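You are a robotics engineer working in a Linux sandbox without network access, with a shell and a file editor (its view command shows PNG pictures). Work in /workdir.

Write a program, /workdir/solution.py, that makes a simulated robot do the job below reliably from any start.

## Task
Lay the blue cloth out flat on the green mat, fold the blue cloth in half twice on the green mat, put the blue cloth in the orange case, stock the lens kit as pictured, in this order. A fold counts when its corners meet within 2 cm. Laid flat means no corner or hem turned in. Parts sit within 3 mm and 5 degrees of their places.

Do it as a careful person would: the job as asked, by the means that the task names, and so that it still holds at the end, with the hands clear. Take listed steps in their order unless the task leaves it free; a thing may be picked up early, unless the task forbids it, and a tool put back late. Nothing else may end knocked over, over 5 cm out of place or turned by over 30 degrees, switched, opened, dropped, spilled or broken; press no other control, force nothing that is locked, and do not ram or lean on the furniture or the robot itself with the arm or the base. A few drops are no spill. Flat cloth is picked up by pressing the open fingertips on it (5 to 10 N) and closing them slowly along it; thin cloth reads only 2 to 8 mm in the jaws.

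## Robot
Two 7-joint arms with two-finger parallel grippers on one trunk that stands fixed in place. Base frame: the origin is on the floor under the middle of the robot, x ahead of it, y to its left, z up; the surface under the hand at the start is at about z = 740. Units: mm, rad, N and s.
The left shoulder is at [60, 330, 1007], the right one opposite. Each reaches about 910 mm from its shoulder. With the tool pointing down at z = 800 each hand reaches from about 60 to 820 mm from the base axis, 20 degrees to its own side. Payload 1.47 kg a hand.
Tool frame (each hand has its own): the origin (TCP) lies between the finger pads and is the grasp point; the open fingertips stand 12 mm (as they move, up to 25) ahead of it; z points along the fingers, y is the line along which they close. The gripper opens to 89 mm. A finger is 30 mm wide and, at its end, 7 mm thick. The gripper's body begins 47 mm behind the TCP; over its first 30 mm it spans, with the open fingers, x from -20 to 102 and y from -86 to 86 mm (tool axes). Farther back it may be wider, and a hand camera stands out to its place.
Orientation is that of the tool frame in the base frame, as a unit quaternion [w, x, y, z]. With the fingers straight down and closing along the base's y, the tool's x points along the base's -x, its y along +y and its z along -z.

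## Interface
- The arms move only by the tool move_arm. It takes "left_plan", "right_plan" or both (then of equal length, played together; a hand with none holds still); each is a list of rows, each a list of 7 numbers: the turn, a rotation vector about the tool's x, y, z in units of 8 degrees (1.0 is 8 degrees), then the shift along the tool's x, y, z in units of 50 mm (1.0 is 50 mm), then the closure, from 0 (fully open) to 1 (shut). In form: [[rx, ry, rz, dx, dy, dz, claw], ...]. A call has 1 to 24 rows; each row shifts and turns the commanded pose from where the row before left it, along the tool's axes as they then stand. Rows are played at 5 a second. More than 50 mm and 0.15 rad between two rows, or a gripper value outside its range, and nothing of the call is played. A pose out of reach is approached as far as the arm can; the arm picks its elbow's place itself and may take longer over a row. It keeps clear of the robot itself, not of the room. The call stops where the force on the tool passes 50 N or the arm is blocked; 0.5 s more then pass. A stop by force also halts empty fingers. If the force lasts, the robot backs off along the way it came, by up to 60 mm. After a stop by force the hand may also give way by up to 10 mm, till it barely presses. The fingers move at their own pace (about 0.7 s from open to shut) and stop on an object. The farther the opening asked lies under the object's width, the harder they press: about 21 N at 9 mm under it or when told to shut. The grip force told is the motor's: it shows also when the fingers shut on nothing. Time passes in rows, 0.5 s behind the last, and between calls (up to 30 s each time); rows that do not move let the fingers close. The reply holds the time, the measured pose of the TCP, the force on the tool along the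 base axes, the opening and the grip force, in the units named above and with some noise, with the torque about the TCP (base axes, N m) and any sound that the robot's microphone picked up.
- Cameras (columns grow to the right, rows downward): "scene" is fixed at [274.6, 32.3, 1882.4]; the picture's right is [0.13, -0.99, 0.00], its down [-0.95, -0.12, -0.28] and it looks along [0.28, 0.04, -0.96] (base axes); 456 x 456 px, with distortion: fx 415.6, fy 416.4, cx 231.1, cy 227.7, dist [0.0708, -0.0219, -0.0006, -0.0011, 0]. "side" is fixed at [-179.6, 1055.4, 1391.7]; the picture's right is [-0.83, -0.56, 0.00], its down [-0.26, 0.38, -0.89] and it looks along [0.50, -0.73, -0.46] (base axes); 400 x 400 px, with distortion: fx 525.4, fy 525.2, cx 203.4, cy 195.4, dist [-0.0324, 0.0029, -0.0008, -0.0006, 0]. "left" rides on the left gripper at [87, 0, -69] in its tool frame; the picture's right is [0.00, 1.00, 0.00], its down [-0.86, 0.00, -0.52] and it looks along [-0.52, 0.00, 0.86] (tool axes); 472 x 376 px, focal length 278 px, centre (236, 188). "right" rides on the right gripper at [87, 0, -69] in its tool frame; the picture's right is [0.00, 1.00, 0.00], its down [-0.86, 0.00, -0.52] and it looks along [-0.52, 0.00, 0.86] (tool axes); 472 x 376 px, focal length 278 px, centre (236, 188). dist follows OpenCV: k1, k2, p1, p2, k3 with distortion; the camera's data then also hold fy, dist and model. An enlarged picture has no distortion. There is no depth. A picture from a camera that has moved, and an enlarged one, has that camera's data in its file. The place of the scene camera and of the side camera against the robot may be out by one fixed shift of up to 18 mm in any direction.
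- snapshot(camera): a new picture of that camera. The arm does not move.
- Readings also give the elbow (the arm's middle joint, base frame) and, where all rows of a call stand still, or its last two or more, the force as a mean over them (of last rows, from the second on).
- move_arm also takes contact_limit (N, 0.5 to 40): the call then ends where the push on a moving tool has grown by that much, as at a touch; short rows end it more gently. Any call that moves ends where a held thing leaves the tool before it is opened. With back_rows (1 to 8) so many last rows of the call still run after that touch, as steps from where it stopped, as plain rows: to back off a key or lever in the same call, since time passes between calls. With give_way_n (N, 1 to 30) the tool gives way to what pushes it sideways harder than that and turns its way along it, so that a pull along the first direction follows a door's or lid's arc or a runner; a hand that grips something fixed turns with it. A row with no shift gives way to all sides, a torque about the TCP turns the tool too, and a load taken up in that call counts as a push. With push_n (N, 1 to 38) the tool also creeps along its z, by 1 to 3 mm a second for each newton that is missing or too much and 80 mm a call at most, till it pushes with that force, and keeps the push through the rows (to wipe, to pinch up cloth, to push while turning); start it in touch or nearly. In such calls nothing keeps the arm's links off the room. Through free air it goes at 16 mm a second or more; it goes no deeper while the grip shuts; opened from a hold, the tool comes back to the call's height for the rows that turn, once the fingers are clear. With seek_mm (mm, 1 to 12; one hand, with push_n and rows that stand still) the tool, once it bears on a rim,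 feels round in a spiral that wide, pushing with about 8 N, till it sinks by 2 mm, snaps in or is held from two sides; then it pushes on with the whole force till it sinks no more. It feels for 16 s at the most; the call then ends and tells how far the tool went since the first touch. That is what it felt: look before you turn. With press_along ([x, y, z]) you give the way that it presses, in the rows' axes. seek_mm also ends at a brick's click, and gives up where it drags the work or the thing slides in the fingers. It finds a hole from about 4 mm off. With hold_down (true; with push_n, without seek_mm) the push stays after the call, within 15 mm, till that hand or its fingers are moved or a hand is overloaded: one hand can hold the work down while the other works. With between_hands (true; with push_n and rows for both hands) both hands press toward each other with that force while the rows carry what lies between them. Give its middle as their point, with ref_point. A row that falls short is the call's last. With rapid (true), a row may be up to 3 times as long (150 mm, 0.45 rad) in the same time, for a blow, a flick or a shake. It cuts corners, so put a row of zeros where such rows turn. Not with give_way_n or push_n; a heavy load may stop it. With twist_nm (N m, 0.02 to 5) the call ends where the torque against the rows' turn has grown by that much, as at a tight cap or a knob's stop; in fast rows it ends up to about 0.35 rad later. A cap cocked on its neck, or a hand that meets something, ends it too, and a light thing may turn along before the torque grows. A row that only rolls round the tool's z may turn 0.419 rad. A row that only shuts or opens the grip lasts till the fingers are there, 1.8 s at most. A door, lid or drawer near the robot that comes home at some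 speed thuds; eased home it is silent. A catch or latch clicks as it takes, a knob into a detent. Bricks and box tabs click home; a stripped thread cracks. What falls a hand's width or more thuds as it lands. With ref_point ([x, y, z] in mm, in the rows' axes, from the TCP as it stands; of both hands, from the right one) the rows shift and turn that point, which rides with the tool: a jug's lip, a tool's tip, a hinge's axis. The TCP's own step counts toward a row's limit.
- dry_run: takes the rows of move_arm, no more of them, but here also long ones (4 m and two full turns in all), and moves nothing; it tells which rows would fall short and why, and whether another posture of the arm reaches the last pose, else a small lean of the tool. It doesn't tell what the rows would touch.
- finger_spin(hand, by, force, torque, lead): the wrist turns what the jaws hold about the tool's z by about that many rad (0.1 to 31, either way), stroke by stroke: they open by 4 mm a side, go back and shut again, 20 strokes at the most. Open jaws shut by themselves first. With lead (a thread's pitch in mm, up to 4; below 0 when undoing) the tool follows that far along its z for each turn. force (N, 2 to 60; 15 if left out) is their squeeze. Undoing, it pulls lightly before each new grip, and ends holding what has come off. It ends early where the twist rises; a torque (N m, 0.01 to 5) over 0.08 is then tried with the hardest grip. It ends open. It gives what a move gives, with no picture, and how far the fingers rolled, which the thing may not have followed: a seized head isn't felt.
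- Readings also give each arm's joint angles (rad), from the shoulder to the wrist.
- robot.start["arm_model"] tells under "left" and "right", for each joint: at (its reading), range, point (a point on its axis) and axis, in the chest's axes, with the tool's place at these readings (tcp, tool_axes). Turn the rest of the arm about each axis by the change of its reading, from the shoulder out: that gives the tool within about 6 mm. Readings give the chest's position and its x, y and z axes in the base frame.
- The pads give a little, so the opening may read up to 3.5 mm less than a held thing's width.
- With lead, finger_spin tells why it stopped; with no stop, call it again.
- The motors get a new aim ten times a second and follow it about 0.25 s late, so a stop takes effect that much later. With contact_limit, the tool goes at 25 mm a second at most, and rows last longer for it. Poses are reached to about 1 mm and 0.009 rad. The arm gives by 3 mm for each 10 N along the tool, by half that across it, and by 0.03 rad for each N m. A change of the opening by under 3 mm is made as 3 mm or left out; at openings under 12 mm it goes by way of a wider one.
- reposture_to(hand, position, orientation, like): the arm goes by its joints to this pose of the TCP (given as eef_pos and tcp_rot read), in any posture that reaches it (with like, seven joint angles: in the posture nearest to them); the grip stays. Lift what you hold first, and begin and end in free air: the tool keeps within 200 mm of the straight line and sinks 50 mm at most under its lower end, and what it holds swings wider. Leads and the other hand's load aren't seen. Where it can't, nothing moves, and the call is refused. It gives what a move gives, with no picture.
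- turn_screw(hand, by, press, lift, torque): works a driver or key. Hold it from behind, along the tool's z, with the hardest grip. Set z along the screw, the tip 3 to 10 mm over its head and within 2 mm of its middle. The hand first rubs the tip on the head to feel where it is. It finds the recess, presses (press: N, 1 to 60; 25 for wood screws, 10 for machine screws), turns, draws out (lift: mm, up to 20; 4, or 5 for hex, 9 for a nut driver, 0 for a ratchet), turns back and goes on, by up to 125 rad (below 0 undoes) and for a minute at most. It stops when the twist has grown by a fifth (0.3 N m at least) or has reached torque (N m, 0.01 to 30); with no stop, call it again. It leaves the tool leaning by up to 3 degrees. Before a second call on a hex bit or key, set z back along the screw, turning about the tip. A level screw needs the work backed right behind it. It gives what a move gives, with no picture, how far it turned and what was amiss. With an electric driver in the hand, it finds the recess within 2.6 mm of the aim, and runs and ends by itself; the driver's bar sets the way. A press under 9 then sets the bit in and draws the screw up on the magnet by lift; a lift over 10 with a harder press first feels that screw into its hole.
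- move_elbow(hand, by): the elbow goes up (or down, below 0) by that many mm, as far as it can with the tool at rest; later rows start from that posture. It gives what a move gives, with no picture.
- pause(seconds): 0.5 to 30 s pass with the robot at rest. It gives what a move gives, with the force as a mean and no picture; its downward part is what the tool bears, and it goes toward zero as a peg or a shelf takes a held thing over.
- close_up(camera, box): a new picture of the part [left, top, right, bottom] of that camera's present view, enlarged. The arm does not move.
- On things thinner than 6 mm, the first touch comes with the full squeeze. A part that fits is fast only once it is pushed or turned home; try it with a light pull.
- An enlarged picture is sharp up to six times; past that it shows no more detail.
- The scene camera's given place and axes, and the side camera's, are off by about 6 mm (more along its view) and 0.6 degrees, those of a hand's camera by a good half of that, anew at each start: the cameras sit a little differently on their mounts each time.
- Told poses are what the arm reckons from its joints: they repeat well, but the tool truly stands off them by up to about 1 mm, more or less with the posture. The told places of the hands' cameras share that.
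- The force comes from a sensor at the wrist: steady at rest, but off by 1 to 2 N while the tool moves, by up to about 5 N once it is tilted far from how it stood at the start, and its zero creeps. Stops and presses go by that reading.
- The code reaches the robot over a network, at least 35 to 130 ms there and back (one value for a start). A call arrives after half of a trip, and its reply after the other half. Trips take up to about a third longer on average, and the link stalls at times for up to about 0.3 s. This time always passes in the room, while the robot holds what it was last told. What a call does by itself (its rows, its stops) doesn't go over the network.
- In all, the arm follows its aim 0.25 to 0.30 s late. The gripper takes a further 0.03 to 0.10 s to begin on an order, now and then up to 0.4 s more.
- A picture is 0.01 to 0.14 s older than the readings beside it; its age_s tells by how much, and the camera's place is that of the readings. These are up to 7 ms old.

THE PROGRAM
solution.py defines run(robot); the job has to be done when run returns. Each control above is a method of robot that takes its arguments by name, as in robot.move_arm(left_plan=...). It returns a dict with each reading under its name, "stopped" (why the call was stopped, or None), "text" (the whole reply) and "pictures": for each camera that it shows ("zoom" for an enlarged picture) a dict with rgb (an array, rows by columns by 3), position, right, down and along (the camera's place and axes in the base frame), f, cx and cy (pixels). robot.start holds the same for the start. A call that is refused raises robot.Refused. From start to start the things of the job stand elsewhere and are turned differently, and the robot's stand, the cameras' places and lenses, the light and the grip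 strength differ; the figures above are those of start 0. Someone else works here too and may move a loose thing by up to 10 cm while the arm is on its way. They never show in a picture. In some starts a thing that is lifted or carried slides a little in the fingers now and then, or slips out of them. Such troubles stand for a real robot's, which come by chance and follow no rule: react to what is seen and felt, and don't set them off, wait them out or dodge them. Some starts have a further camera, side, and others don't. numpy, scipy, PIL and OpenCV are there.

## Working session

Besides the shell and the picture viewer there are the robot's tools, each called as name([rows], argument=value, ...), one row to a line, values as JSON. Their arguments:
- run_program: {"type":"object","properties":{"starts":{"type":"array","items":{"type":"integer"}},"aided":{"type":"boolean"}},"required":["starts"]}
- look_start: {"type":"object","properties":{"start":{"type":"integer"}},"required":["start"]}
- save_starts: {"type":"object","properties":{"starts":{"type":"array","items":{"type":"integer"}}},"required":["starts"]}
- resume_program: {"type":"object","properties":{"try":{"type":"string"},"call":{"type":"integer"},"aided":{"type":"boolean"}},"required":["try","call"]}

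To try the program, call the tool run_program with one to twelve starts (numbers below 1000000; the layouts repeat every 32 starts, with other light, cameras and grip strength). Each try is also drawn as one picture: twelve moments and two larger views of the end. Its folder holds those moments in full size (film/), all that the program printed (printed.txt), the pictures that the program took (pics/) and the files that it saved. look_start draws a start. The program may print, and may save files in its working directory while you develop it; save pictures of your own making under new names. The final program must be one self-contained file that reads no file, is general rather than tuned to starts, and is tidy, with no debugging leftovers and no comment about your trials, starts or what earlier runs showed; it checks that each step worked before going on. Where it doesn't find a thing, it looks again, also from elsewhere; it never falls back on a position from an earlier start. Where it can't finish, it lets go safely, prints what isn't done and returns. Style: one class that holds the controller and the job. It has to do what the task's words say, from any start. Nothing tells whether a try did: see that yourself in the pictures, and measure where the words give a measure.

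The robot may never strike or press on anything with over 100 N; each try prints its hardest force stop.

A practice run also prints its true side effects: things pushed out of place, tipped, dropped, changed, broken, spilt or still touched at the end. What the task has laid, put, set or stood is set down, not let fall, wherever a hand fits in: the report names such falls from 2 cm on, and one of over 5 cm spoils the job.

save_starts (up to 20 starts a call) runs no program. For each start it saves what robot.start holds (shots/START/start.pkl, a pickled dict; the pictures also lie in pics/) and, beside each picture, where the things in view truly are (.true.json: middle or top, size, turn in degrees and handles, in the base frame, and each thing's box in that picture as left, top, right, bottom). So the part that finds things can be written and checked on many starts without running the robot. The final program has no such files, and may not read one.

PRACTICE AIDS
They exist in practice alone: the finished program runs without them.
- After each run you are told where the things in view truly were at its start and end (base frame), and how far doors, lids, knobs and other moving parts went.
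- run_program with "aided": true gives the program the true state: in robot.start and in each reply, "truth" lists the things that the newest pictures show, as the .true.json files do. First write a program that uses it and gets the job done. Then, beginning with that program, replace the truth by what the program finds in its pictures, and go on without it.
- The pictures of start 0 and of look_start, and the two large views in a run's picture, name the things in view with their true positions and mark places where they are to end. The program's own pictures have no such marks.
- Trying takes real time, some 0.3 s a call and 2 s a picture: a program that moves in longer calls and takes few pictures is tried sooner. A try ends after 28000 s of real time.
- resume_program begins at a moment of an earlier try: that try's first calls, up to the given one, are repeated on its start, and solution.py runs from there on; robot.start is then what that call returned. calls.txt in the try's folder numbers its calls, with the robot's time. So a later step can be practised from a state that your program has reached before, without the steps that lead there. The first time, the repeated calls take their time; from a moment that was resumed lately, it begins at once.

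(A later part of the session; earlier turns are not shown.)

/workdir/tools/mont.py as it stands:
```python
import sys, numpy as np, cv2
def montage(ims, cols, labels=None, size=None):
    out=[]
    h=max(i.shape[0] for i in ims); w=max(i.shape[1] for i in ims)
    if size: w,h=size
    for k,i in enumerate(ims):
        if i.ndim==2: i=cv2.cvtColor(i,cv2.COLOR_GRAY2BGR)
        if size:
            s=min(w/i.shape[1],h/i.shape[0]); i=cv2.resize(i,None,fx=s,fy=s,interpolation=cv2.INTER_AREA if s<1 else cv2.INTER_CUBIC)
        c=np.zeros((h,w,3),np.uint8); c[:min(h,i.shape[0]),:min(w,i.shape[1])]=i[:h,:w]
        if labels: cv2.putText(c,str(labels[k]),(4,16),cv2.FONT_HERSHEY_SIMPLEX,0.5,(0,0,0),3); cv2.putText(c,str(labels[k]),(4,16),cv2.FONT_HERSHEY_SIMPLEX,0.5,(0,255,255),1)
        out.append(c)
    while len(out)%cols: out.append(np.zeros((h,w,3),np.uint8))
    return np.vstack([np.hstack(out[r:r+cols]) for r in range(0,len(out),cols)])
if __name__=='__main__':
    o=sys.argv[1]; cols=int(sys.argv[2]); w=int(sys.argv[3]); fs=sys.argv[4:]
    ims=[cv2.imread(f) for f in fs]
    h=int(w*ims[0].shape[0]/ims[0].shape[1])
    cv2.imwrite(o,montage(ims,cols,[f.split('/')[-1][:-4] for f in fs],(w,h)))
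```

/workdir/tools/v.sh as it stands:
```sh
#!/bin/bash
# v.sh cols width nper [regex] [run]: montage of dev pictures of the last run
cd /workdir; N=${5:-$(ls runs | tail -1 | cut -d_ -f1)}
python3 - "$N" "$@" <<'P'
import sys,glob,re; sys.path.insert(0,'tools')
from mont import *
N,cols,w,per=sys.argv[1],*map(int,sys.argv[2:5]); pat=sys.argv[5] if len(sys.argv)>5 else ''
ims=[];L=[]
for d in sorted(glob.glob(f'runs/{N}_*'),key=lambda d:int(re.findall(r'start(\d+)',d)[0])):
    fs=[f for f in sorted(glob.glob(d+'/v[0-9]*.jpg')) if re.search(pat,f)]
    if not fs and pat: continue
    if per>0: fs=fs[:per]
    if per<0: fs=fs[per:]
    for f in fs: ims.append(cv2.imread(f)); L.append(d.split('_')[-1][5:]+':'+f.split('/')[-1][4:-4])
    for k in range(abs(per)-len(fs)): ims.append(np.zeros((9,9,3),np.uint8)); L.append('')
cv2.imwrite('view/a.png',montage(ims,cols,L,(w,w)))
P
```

run_program(starts=[0,1,3,5,12,14,18,24,27,30], aided=true)

```text
start 0: the program ran to its end; ended at 304 s after 103 calls; force stops 0; side effects: none; picture: runs/018_start0/film.png
truly, at the start (base frame, mm): blue cloth middle [642.0, 220.0, 762.0], its own corners [[654.0, 307.0, 742.0], [592.0, 231.0, 741.0], [580.0, 141.0, 741.0], [684.0, 220.0, 741.0]], 19% lying open; green mat top [675.0, 55.0, 740.0], turned 90.0 degrees; orange case top [632.0, -132.0, 744.0], turned 87.0 degrees; lens kit case middle [629.0, -170.0, 754.0], turned -93.0 degrees; lens fluid bottle middle [407.0, -216.0, 778.0], turned -12.0 degrees; swab tube middle [437.0, -364.0, 781.0], turned 64.0 degrees; tissue pot middle [460.0, -151.0, 763.0], turned -72.0 degrees; pen torch middle [444.0, -263.0, 772.0], turned -169.0 degrees; pocket microscope middle [520.0, -369.0, 764.0], turned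 -96.0 degrees; leaflet middle [883.0, -145.0, 873.0], turned -87.0 degrees; guide frame middle [585.0, -670.0, 745.0], turned -94.0 degrees
truly, at the end (base frame, mm): blue cloth middle [538.0, 187.0, 742.0], its own corners [[599.0, 38.0, 742.0], [607.0, 38.0, 741.0], [607.0, 332.0, 741.0], [609.0, 330.0, 741.0]], 52% lying open; green mat top [675.0, 55.0, 740.0], turned 90.0 degrees; orange case top [632.0, -132.0, 744.0], turned 87.0 degrees; lens kit case middle [629.0, -170.0, 754.0], turned -93.0 degrees; lens fluid bottle middle [407.0, -216.0, 778.0], turned -12.0 degrees; swab tube middle [437.0, -364.0, 781.0], turned 64.0 degrees; tissue pot middle [460.0, -151.0, 763.0], turned -72.0 degrees; pen torch middle [444.0, -263.0, 772.0], turned -169.0 degrees; pocket microscope middle [520.0, -369.0, 764.0], turned -96.0 degrees
[(27, 0.64), (48, 0.97), (70, 0.99), (91, 1.0), "Trouble('the left hand did not get to [ 480.  180. 1226.]')"] 522

start 1: the program ran to its end; ended at 288 s after 96 calls; force stops 0; side effects: none; picture: runs/018_start1/film.png
truly, at the start (base frame, mm): blue cloth middle [667.0, 159.0, 758.0], its own corners [[616.0, 245.0, 743.0], [616.0, 148.0, 741.0], [625.0, 71.0, 741.0], [737.0, 159.0, 741.0]], 23% lying open; green mat top [725.0, 55.0, 740.0], turned 90.0 degrees; orange case top [689.0, -176.0, 744.0], turned 11.0 degrees; lens kit case middle [652.0, -183.0, 754.0], turned -169.0 degrees; lens fluid bottle middle [456.0, -77.0, 778.0], turned 133.0 degrees; swab tube middle [435.0, -222.0, 781.0], turned -139.0 degrees; tissue pot middle [466.0, -377.0, 763.0], turned -12.0 degrees; pen torch middle [570.0, -372.0, 772.0], turned -39.0 degrees; pocket microscope middle [450.0, -284.0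, 764.0], turned 52.0 degrees
truly, at the end (base frame, mm): blue cloth middle [692.0, 240.0, 744.0], its own corners [[737.0, 56.0, 767.0], [610.0, 239.0, 741.0], [740.0, 438.0, 749.0], [532.0, 246.0, 741.0]], 60% lying open; green mat top [725.0, 55.0, 740.0], turned 90.0 degrees; orange case top [689.0, -176.0, 744.0], turned 11.0 degrees; lens kit case middle [652.0, -183.0, 754.0], turned -169.0 degrees; lens fluid bottle middle [456.0, -77.0, 778.0], turned 133.0 degrees; swab tube middle [435.0, -222.0, 781.0], turned -139.0 degrees; tissue pot middle [466.0, -377.0, 763.0], turned -12.0 degrees; pen torch middle [570.0, -372.0, 772.0], turned -39.0 degrees; pocket microscope middle [450.0, -284.0, 764.0], turned 52.0 degrees
[(27, 0.47), (32, 'stopped in row 2 (right hand): the held thing left the tool;'), (38, 0.45), (60, 0.47), (74, 0.5), (96, 0.6)] 578

start 3: the program ran to its end; ended at 146 s after 51 calls; force stops 0; side effects: none; picture: runs/018_start3/film.png
truly, at the start (base frame, mm): blue cloth middle [603.0, 183.0, 760.0], its own corners [[572.0, 281.0, 741.0], [543.0, 202.0, 748.0], [561.0, 60.0, 741.0], [706.0, 171.0, 741.0]], 28% lying open; green mat top [675.0, 5.0, 740.0], turned 90.0 degrees; orange case top [629.0, -233.0, 744.0], turned -76.0 degrees; lens kit case middle [620.0, -196.0, 754.0], turned 104.0 degrees; lens fluid bottle middle [422.0, -195.0, 778.0], turned -108.0 degrees; swab tube middle [456.0, -56.0, 781.0], turned 177.0 degrees; tissue pot middle [485.0, -434.0, 763.0], turned 15.0 degrees; pen torch middle [434.0, -254.0, 772.0], turned -166.0 degrees; pocket microscope middle [389.0, -382.0, 764.0], turned 64.0 degrees; leaflet middle [871.0, -247.0, 873.0], turned -88.0 degrees
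truly, at the end (base frame, mm): blue cloth middle [674.0, 210.0, 747.0], its own corners [[539.0, 162.0, 748.0], [645.0, 55.0, 741.0], [592.0, 267.0, 741.0], [716.0, 362.0, 741.0]], 46% lying open; green mat top [675.0, 5.0, 740.0], turned 90.0 degrees; orange case top [629.0, -233.0, 744.0], turned -76.0 degrees; lens kit case middle [620.0, -196.0, 754.0], turned 104.0 degrees; lens fluid bottle middle [422.0, -195.0, 778.0], turned -108.0 degrees; swab tube middle [456.0, -56.0, 781.0], turned 177.0 degrees; tissue pot middle [485.0, -434.0, 763.0], turned 15.0 degrees; pen torch middle [434.0, -254.0, 772.0], turned -166.0 degrees; pocket microscope middle [389.0, -382.0, 764.0], turned 64.0 degrees
[(27, 0.46), (29, 'the right hand did not get to [699.  77. 788.]'), (33, 0.46), (35, 'the right hand did not get to [699.  78. 788.]'), (39, 0.46), (41, 'the right hand did not get to [699.  78. 788.]'), (45, 0.46), (47, 'the right hand did not get to [699.  78. 788.]'), (51, 0.46)] 226

start 5: the program ran to its end; ended at 222 s after 75 calls; force stops 0; side effects: none; picture: runs/018_start5/film.png
truly, at the start (base frame, mm): blue cloth middle [560.0, 102.0, 763.0], its own corners [[509.0, 191.0, 744.0], [515.0, 95.0, 740.0], [576.0, -18.0, 741.0], [629.0, 146.0, 740.0]], 26% lying open; green mat top [625.0, 5.0, 740.0], turned 90.0 degrees; orange case top [594.0, -306.0, 744.0], turned 81.0 degrees; lens kit case middle [588.0, -344.0, 754.0], turned -99.0 degrees; lens fluid bottle middle [379.0, -378.0, 778.0], turned -163.0 degrees; swab tube middle [401.0, -202.0, 781.0], turned -69.0 degrees; tissue pot middle [550.0, -80.0, 763.0], turned 4.0 degrees; pen torch middle [362.0, -118.0, 772.0], turned -86.0 degrees; pocket microscope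 middle [414.0, -442.0, 764.0], turned 95.0 degrees
truly, at the end (base frame, mm): blue cloth middle [518.0, 111.0, 742.0], its own corners [[615.0, 260.0, 757.0], [589.0, 3.0, 750.0], [394.0, -48.0, 743.0], [378.0, 233.0, 750.0]], 87% lying open; green mat top [625.0, 5.0, 740.0], turned 90.0 degrees; orange case top [594.0, -306.0, 744.0], turned 81.0 degrees; lens kit case middle [588.0, -344.0, 754.0], turned -99.0 degrees; lens fluid bottle middle [379.0, -378.0, 778.0], turned -163.0 degrees; swab tube middle [401.0, -202.0, 781.0], turned -69.0 degrees; tissue pot middle [550.0, -80.0, 763.0], turned 4.0 degrees; pen torch middle [362.0, -118.0, 772.0], turned -86.0 degrees; pocket microscope middle [414.0, -442.0, 764.0], turned 95.0 degrees
[(19, 0.39), (33, 0.72), (47, 0.88), (61, 0.85), (75, 0.87)] 423

start 12: the program ran to its end; ended at 270 s after 93 calls; force stops 0; side effects: none; picture: runs/018_start12/film.png
truly, at the start (base frame, mm): blue cloth middle [658.0, 107.0, 760.0], its own corners [[645.0, 207.0, 746.0], [617.0, 133.0, 741.0], [615.0, 0.0, 741.0], [745.0, 120.0, 740.0]], 24% lying open; green mat top [675.0, -45.0, 740.0], turned 90.0 degrees; orange case top [633.0, -300.0, 744.0], turned 94.0 degrees; lens kit case middle [636.0, -338.0, 754.0], turned -86.0 degrees; lens fluid bottle middle [482.0, -402.0, 778.0], turned 111.0 degrees; swab tube middle [460.0, -481.0, 781.0], turned 115.0 degrees; tissue pot middle [419.0, -396.0, 763.0], turned 99.0 degrees; pen torch middle [501.0, -93.0, 772.0], turned -63.0 degrees; pocket microscope middle [426.0, -164.0, 764.0], turned -112.0 degrees
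truly, at the end (base frame, mm): blue cloth middle [545.0, 126.0, 751.0], its own corners [[628.0, 166.0, 741.0], [560.0, 274.0, 741.0], [534.0, 31.0, 741.0], [599.0, 152.0, 747.0]], 33% lying open; green mat top [675.0, -45.0, 740.0], turned 90.0 degrees; orange case top [633.0, -300.0, 744.0], turned 94.0 degrees; lens kit case middle [636.0, -338.0, 754.0], turned -86.0 degrees; lens fluid bottle middle [482.0, -402.0, 778.0], turned 111.0 degrees; swab tube middle [460.0, -481.0, 781.0], turned 115.0 degrees; tissue pot middle [419.0, -396.0, 763.0], turned 99.0 degrees; pen torch middle [501.0, -93.0, 772.0], turned -63.0 degrees; pocket microscope middle [426.0, -164.0, 764.0], turned -112.0 degrees
[(19, 0.39), (33, 0.77), (47, 0.83), (68, 1.0), ('F1', 81, [11, 21], [153.0, 298.0]), ('F2', 93, [32, 127, 128, 137, 164, 244], [161.0, 237.0])] 494

start 14: the program ran to its end; ended at 248 s after 91 calls; force stops 0; side effects: none; picture: runs/018_start14/film.png
truly, at the start (base frame, mm): blue cloth middle [627.0, -12.0, 762.0], its own corners [[585.0, 70.0, 742.0], [581.0, -25.0, 741.0], [645.0, -141.0, 741.0], [726.0, 49.0, 741.0]], 26% lying open; green mat top [675.0, -195.0, 740.0], turned 90.0 degrees; orange case top [654.0, -460.0, 744.0], turned 82.0 degrees; lens kit case middle [649.0, -498.0, 754.0], turned -98.0 degrees; lens fluid bottle middle [440.0, -330.0, 778.0], turned 69.0 degrees; swab tube middle [527.0, -308.0, 781.0], turned -157.0 degrees; tissue pot middle [486.0, -400.0, 763.0], turned -135.0 degrees; pen torch middle [471.0, -605.0, 772.0], turned -140.0 degrees; pocket microscope middle [428.0, -512.0, 764.0], turned 123.0 degrees
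truly, at the end (base frame, mm): blue cloth middle [565.0, -9.0, 741.0], its own corners [[633.0, 138.0, 741.0], [635.0, -154.0, 741.0], [631.0, -155.0, 741.0], [633.0, 137.0, 741.0]], 53% lying open; green mat top [675.0, -195.0, 740.0], turned 90.0 degrees; orange case top [654.0, -460.0, 744.0], turned 82.0 degrees; lens kit case middle [649.0, -498.0, 754.0], turned -98.0 degrees; lens fluid bottle middle [440.0, -330.0, 778.0], turned 69.0 degrees; swab tube middle [527.0, -308.0, 781.0], turned -157.0 degrees; tissue pot middle [486.0, -400.0, 763.0], turned -135.0 degrees; pen torch middle [471.0, -605.0, 772.0], turned -140.0 degrees; pocket microscope middle [428.0, -512.0, 764.0], turned 123.0 degrees
[(20, 0.27), (42, 0.7), (56, 0.83), (77, 1.0), ('F1', 90, [1, 4], [300.0, 149.0]), "Trouble('the right hand did not get to [564. -10. 785.]')"] 438

start 18: the program ran to its end; ended at 360 s after 115 calls; force stops 0; side effects: none; picture: runs/018_start18/film.png
truly, at the start (base frame, mm): blue cloth middle [661.0, 251.0, 758.0], its own corners [[642.0, 357.0, 741.0], [608.0, 265.0, 741.0], [600.0, 114.0, 741.0], [706.0, 221.0, 741.0]], 28% lying open; green mat top [675.0, 55.0, 740.0], turned 90.0 degrees; orange case top [654.0, -191.0, 744.0], turned 83.0 degrees; lens kit case middle [650.0, -229.0, 754.0], turned -97.0 degrees; lens fluid bottle middle [462.0, 41.0, 778.0], turned 131.0 degrees; swab tube middle [451.0, -264.0, 781.0], turned -85.0 degrees; tissue pot middle [476.0, -160.0, 763.0], turned 125.0 degrees; pen torch middle [399.0, -249.0, 772.0], turned -12.0 degrees; pocket microscope middle [488.0, -347.0, 764.0], turned 83.0 degrees
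truly, at the end (base frame, mm): blue cloth middle [638.0, 230.0, 750.0], its own corners [[658.0, 357.0, 741.0], [578.0, 259.0, 768.0], [680.0, 46.0, 755.0], [503.0, 240.0, 755.0]], 41% lying open; green mat top [675.0, 55.0, 740.0], turned 90.0 degrees; orange case top [654.0, -191.0, 744.0], turned 83.0 degrees; lens kit case middle [650.0, -229.0, 754.0], turned -97.0 degrees; lens fluid bottle middle [462.0, 41.0, 778.0], turned 131.0 degrees; swab tube middle [451.0, -264.0, 781.0], turned -85.0 degrees; tissue pot middle [476.0, -160.0, 763.0], turned 125.0 degrees; pen torch middle [399.0, -249.0, 772.0], turned -12.0 degrees; pocket microscope middle [488.0, -347.0, 764.0], turned 83.0 degrees
[(27, 0.47), (49, 0.37), (71, 0.31), (93, 0.35), (115, 0.41)] 861

start 24: the program ran to its end; ended at 273 s after 96 calls; force stops 0; side effects: none; picture: runs/018_start24/film.png
truly, at the start (base frame, mm): blue cloth middle [605.0, 192.0, 761.0], its own corners [[596.0, 299.0, 741.0], [548.0, 212.0, 748.0], [547.0, 111.0, 741.0], [642.0, 128.0, 761.0]], 20% lying open; green mat top [625.0, 5.0, 740.0], turned 90.0 degrees; orange case top [616.0, -200.0, 744.0], turned 88.0 degrees; lens kit case middle [614.0, -239.0, 754.0], turned -92.0 degrees; lens fluid bottle middle [379.0, -240.0, 778.0], turned 46.0 degrees; swab tube middle [442.0, -325.0, 781.0], turned -116.0 degrees; tissue pot middle [346.0, -82.0, 763.0], turned 156.0 degrees; pen torch middle [322.0, -355.0, 772.0], turned -50.0 degrees; pocket microscope middle [478.0, -231.0, 764.0], turned 80.0 degrees
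truly, at the end (base frame, mm): blue cloth middle [586.0, 193.0, 747.0], its own corners [[479.0, 159.0, 745.0], [586.0, 59.0, 742.0], [462.0, 200.0, 743.0], [623.0, 331.0, 776.0]], 42% lying open; green mat top [625.0, 5.0, 740.0], turned 90.0 degrees; orange case top [616.0, -200.0, 744.0], turned 88.0 degrees; lens kit case middle [614.0, -239.0, 754.0], turned -92.0 degrees; lens fluid bottle middle [379.0, -240.0, 778.0], turned 46.0 degrees; swab tube middle [442.0, -325.0, 781.0], turned -116.0 degrees; tissue pot middle [346.0, -82.0, 763.0], turned 156.0 degrees; pen torch middle [322.0, -355.0, 772.0], turned -50.0 degrees; pocket microscope middle [478.0, -231.0, 764.0], turned 80.0 degrees
[(27, 0.32), (32, 'stopped in row 2 (left hand): the held thing left the tool; '), (38, 0.3), (60, 0.45), (74, 0.62), (96, 0.42)] 583

start 27: the program ran to its end; ended at 229 s after 86 calls; force stops 0; side effects: none; picture: runs/018_start27/film.png
truly, at the start (base frame, mm): blue cloth middle [551.0, 151.0, 758.0], its own corners [[564.0, 241.0, 747.0], [516.0, 172.0, 741.0], [492.0, 75.0, 741.0], [607.0, 137.0, 742.0]], 19% lying open; green mat top [625.0, 5.0, 740.0], turned 90.0 degrees; orange case top [577.0, -137.0, 744.0], turned 88.0 degrees; lens kit case middle [576.0, -176.0, 754.0], turned -92.0 degrees; lens fluid bottle middle [361.0, -43.0, 778.0], turned 4.0 degrees; swab tube middle [361.0, -321.0, 781.0], turned 7.0 degrees; tissue pot middle [328.0, -178.0, 763.0], turned 110.0 degrees; pen torch middle [397.0, -402.0, 772.0], turned -165.0 degrees; pocket microscope middle [352.0, -246.0, 764.0], turned -90.0 degrees
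truly, at the end (base frame, mm): blue cloth middle [527.0, 187.0, 743.0], its own corners [[604.0, 28.0, 749.0], [379.0, 69.0, 748.0], [409.0, 351.0, 744.0], [588.0, 282.0, 750.0]], 83% lying open; green mat top [625.0, 5.0, 740.0], turned 90.0 degrees; orange case top [577.0, -137.0, 744.0], turned 88.0 degrees; lens kit case middle [576.0, -176.0, 754.0], turned -92.0 degrees; lens fluid bottle middle [361.0, -43.0, 778.0], turned 4.0 degrees; swab tube middle [361.0, -321.0, 781.0], turned 7.0 degrees; tissue pot middle [328.0, -178.0, 763.0], turned 110.0 degrees; pen torch middle [397.0, -402.0, 772.0], turned -165.0 degrees; pocket microscope middle [352.0, -246.0, 764.0], turned -90.0 degrees
[(20, 0.36), (30, 'the right hand did not get to [601. 193. 807.]'), (36, 0.4), (58, 0.58), (72, 0.84), (86, 0.83)] 431

start 30: the program ran to its end; ended at 255 s after 88 calls; force stops 0; side effects: none; picture: runs/018_start30/film.png
truly, at the start (base frame, mm): blue cloth middle [599.0, 83.0, 761.0], its own corners [[558.0, 169.0, 745.0], [555.0, 72.0, 741.0], [574.0, -22.0, 741.0], [665.0, 124.0, 740.0]], 23% lying open; green mat top [675.0, -45.0, 740.0], turned 90.0 degrees; orange case top [639.0, -309.0, 744.0], turned 89.0 degrees; lens kit case middle [639.0, -347.0, 754.0], turned -91.0 degrees; lens fluid bottle middle [410.0, -316.0, 778.0], turned 129.0 degrees; swab tube middle [487.0, -248.0, 781.0], turned -72.0 degrees; tissue pot middle [693.0, -106.0, 763.0], turned -128.0 degrees; pen torch middle [446.0, -187.0, 772.0], turned 22.0 degrees; pocket microscope middle [428.0, -489.0, 764.0], turned -113.0 degrees
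truly, at the end (base frame, mm): blue cloth middle [555.0, 149.0, 741.0], its own corners [[612.0, -7.0, 741.0], [635.0, 288.0, 741.0], [634.0, 287.0, 746.0], [611.0, -2.0, 742.0]], 52% lying open; green mat top [675.0, -45.0, 740.0], turned 90.0 degrees; orange case top [639.0, -309.0, 744.0], turned 89.0 degrees; lens kit case middle [639.0, -347.0, 754.0], turned -91.0 degrees; lens fluid bottle middle [410.0, -316.0, 778.0], turned 129.0 degrees; swab tube middle [487.0, -248.0, 781.0], turned -72.0 degrees; tissue pot middle [693.0, -106.0, 763.0], turned -128.0 degrees; pen torch middle [446.0, -187.0, 772.0], turned 22.0 degrees; pocket microscope middle [428.0, -489.0, 764.0], turned -113.0 degrees
[(27, 0.64), (41, 0.82), (55, 0.84), (76, 1.0), "Trouble('the left hand did not get to [ 493.  148. 1226.]')"] 430
```

```bash
cd /workdir && tools/v.sh 10 180 10
```

```text
(no output)
```

View /workdir/view/a.png

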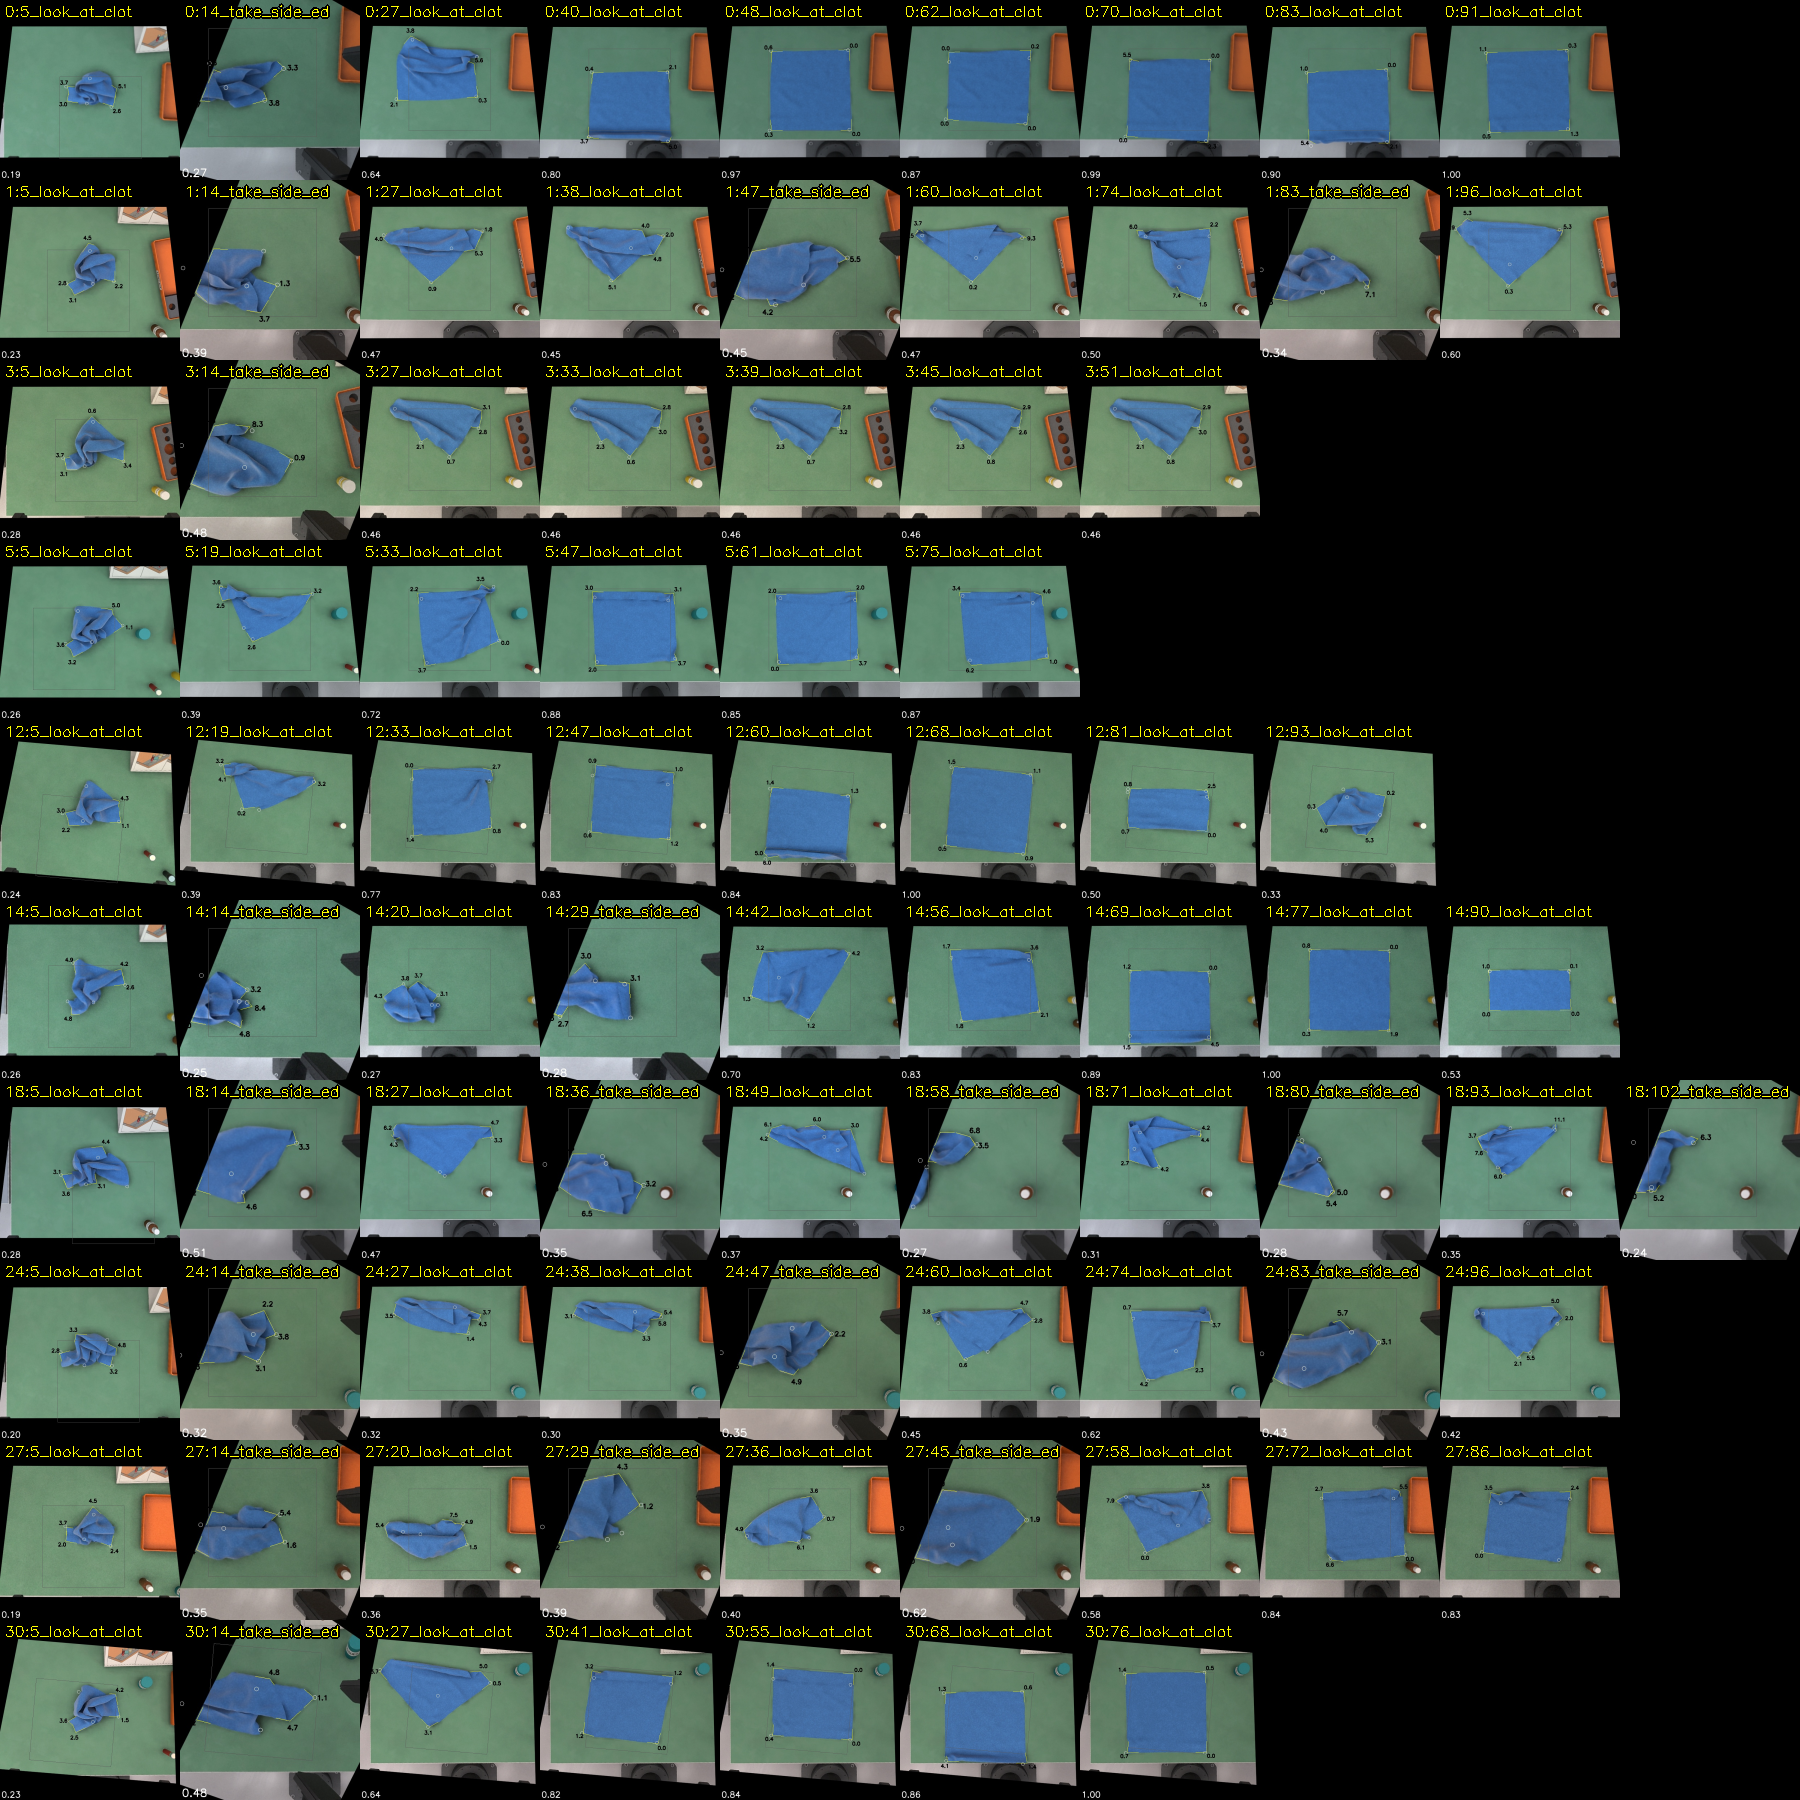

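```bash
cd /workdir && ls && ls src tools runs | head -100 && wc -l src/*.py tools/*.py && cat src/a_head.py
```

```text
exp.py
pics
runs
shots
solution.py
src
start0
tools
view
runs:
003_start0
004_start0
005_start0
006_start0
006_start1
006_start3
006_start6
007_start0
007_start1
007_start10
007_start11
007_start2
007_start3
007_start4
007_start5
007_start6
007_start7
007_start8
007_start9
008_start4
009_start4
010_start4
011_start4
012_start0
012_start14
012_start16
012_start24
012_start27
012_start31
012_start5
012_start9
013_start0
013_start14
013_start24
013_start27
013_start31
013_start5
014_start5
015_start5
016_start5
017_start5
018_start0
018_start1
018_start12
018_start14
018_start18
018_start24
018_start27
018_start3
018_start30
018_start5

src:
a_head.py
b_cloth.py
e_job.py
f_cloth.py

tools:
base.py
dev.py
kin.py
layouts.py
mk.sh
mont.py
show.sh
t_c.py
t_work.py
v.sh
vis.py
  149 src/a_head.py
  139 src/b_cloth.py
  181 src/e_job.py
  311 src/f_cloth.py
  111 tools/base.py
   56 tools/dev.py
   20 tools/kin.py
   27 tools/layouts.py
   19 tools/mont.py
    8 tools/t_c.py
   10 tools/t_work.py
   17 tools/vis.py
 1048 total
"""Lay the cloth flat, fold it twice, put it in the case and stock the lens kit.

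Lengths are in mm and angles in degrees, in the robot's base frame. A hand's pose is the array
[x, y, z, yaw, tilt, roll]: yaw is the bearing of the tool's x axis (the camera's side), tilt leans
the fingers toward that side, and roll leans them to the left of it.
"""
from dataclasses import dataclass

import cv2
import numpy as np
from scipy.ndimage import gaussian_filter1d
from scipy.optimize import least_squares
from scipy.spatial.transform import Rotation

HANDS = ("left", "right")
SHOULDER = {"left": np.array([60.0, 330.0, 1007.0]), "right": np.array([60.0, -330.0, 1007.0])}
CAMERA_IN_TOOL = np.array([87.0, 0.0, -69.0])
FULL_OPENING = 89.0
TABLE = 740.0
CLOTH_SIDE = 300.0
NEAR, FAR = -1, 1


class Trouble(Exception):
    """A step did not work out."""


# ---------------------------------------------------------------------------------- geometry

def unit(v):
    return np.asarray(v, float) / np.linalg.norm(v)


def heading(angle):
    return np.array([np.cos(np.radians(angle)), np.sin(np.radians(angle))])


def bearing(v):
    return float(np.degrees(np.arctan2(v[1], v[0])))


def nearest(angle, target, period=360.0):
    """The angle that is equivalent to `angle` and nearest to `target`."""
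    return target + (angle - target + period / 2) % period - period / 2


def perp(v):
    return np.array([-v[1], v[0]])


def dist(a, b):
    return float(np.linalg.norm(np.asarray(a)[:2] - np.asarray(b)[:2]))


def azimuth(hand, point):
    return bearing(np.asarray(point)[:2] - SHOULDER[hand][:2])


def tool_axes(yaw, tilt, roll=0.0):
    return Rotation.from_euler("ZXY", [yaw, roll, -tilt], degrees=True).as_matrix() * [1, -1, -1]


def tip_in_tool(tilt):
    """Where the shut fingertips pinch: a leaning finger stands on its heel."""
    return np.array([-12.0 * np.clip(tilt / 8.0, -1, 1), 0.0, 25.0])


def tip_pose(point, height, yaw, tilt=0.0, roll=0.0):
    """The pose that puts the shut fingertips `height` above a point of the table."""
    tip = np.array([point[0], point[1], TABLE + height])
    return np.array([*(tip - tool_axes(yaw, tilt, roll) @ tip_in_tool(tilt)), yaw, tilt, roll])


def lifted(pose, height):
    return pose + [0, 0, height, 0, 0, 0]


def tip_of(pose):
    return pose[:3] + tool_axes(*pose[3:]) @ tip_in_tool(pose[4])


def camera_pose(point, height, yaw, tilt):
    """The pose that puts the hand's camera `height` above a point of the table."""
    eye = np.array([point[0], point[1], TABLE + height])
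    return np.array([*(eye - tool_axes(yaw, tilt) @ CAMERA_IN_TOOL), yaw, tilt, 0.0])


def reach_margin(hand, pose):
    """How much farther the arm could stretch at this pose."""
    z = tool_axes(*pose[3:])[:, 2]
    flange = pose[:3] - 247.0 * z - SHOULDER[hand]
    along = flange @ z
    return 649.0 - np.hypot(np.linalg.norm(flange - along * z) - 76.0, along)


# ---------------------------------------------------------------------------------- pictures

class View:
    """A picture with its camera."""

    def __init__(self, picture):
        self.rgb = picture["rgb"]
        self.eye = np.array(picture["position"], float)
        axes = np.column_stack([picture["right"], picture["down"], picture["along"]])
        self.axes = Rotation.from_matrix(axes).as_matrix()
        self.focal = np.array([picture["f"], picture.get("fy", picture["f"])], float)
        self.centre = np.array([picture["cx"], picture["cy"]], float) - 0.5
        self.lens = np.array(picture.get("dist", np.zeros(5)), float)

    def project(self, points):
        local = (np.asarray(points, float) - self.eye) @ self.axes
        flat = local[..., :2] / np.maximum(local[..., 2:], 1.0)
        if self.lens.any():
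            k1, k2, p1, p2, k3 = self.lens
            x, y = flat[..., 0], flat[..., 1]
            r2 = np.minimum(x * x + y * y, 1.5)
            radial = 1 + r2 * (k1 + r2 * (k2 + r2 * k3))
            flat = np.stack([x * radial + 2 * p1 * x * y + p2 * (r2 + 2 * x * x),
                             y * radial + 2 * p2 * x * y + p1 * (r2 + 2 * y * y)], -1)
        return flat * self.focal + self.centre

    def plan(self, middle, half, z=TABLE + 1, step=1.0):
        """The picture redrawn as a map of the level z."""
        origin = np.round(np.asarray(middle)[:2] - half)
        xs, ys = (o + np.arange(0, 2 * h, step) for o, h in zip(origin, np.broadcast_to(half, 2)))
        x, y = np.meshgrid(xs, ys)
        pixels = self.project(np.stack([x, y, np.full_like(x, z)], -1)).astype(np.float32)
        rgb = cv2.remap(self.rgb, pixels[..., 0], pixels[..., 1], cv2.INTER_LINEAR)
        seen = ((pixels >= 1) & (pixels <= np.array(self.rgb.shape[1::-1]) - 2)).all(-1)
        return Plan(rgb, seen, origin, step)


@dataclass
class Plan:
    """A map of a level: columns run along x and rows along y."""
    rgb: np.ndarray
    seen: np.ndarray
    origin: np.ndarray
    step: float

    def world(self, pixels):
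        return self.origin + self.step * np.asarray(pixels, float)

    def pixels(self, points):
        return (np.asarray(points, float)[..., :2] - self.origin) / self.step

    def sample(self, layer, points):
        at = np.round(self.pixels(points)).astype(int)
        return layer[np.clip(at[..., 1], 0, layer.shape[0] - 1), np.clip(at[..., 0], 0, layer.shape[1] - 1)]
```

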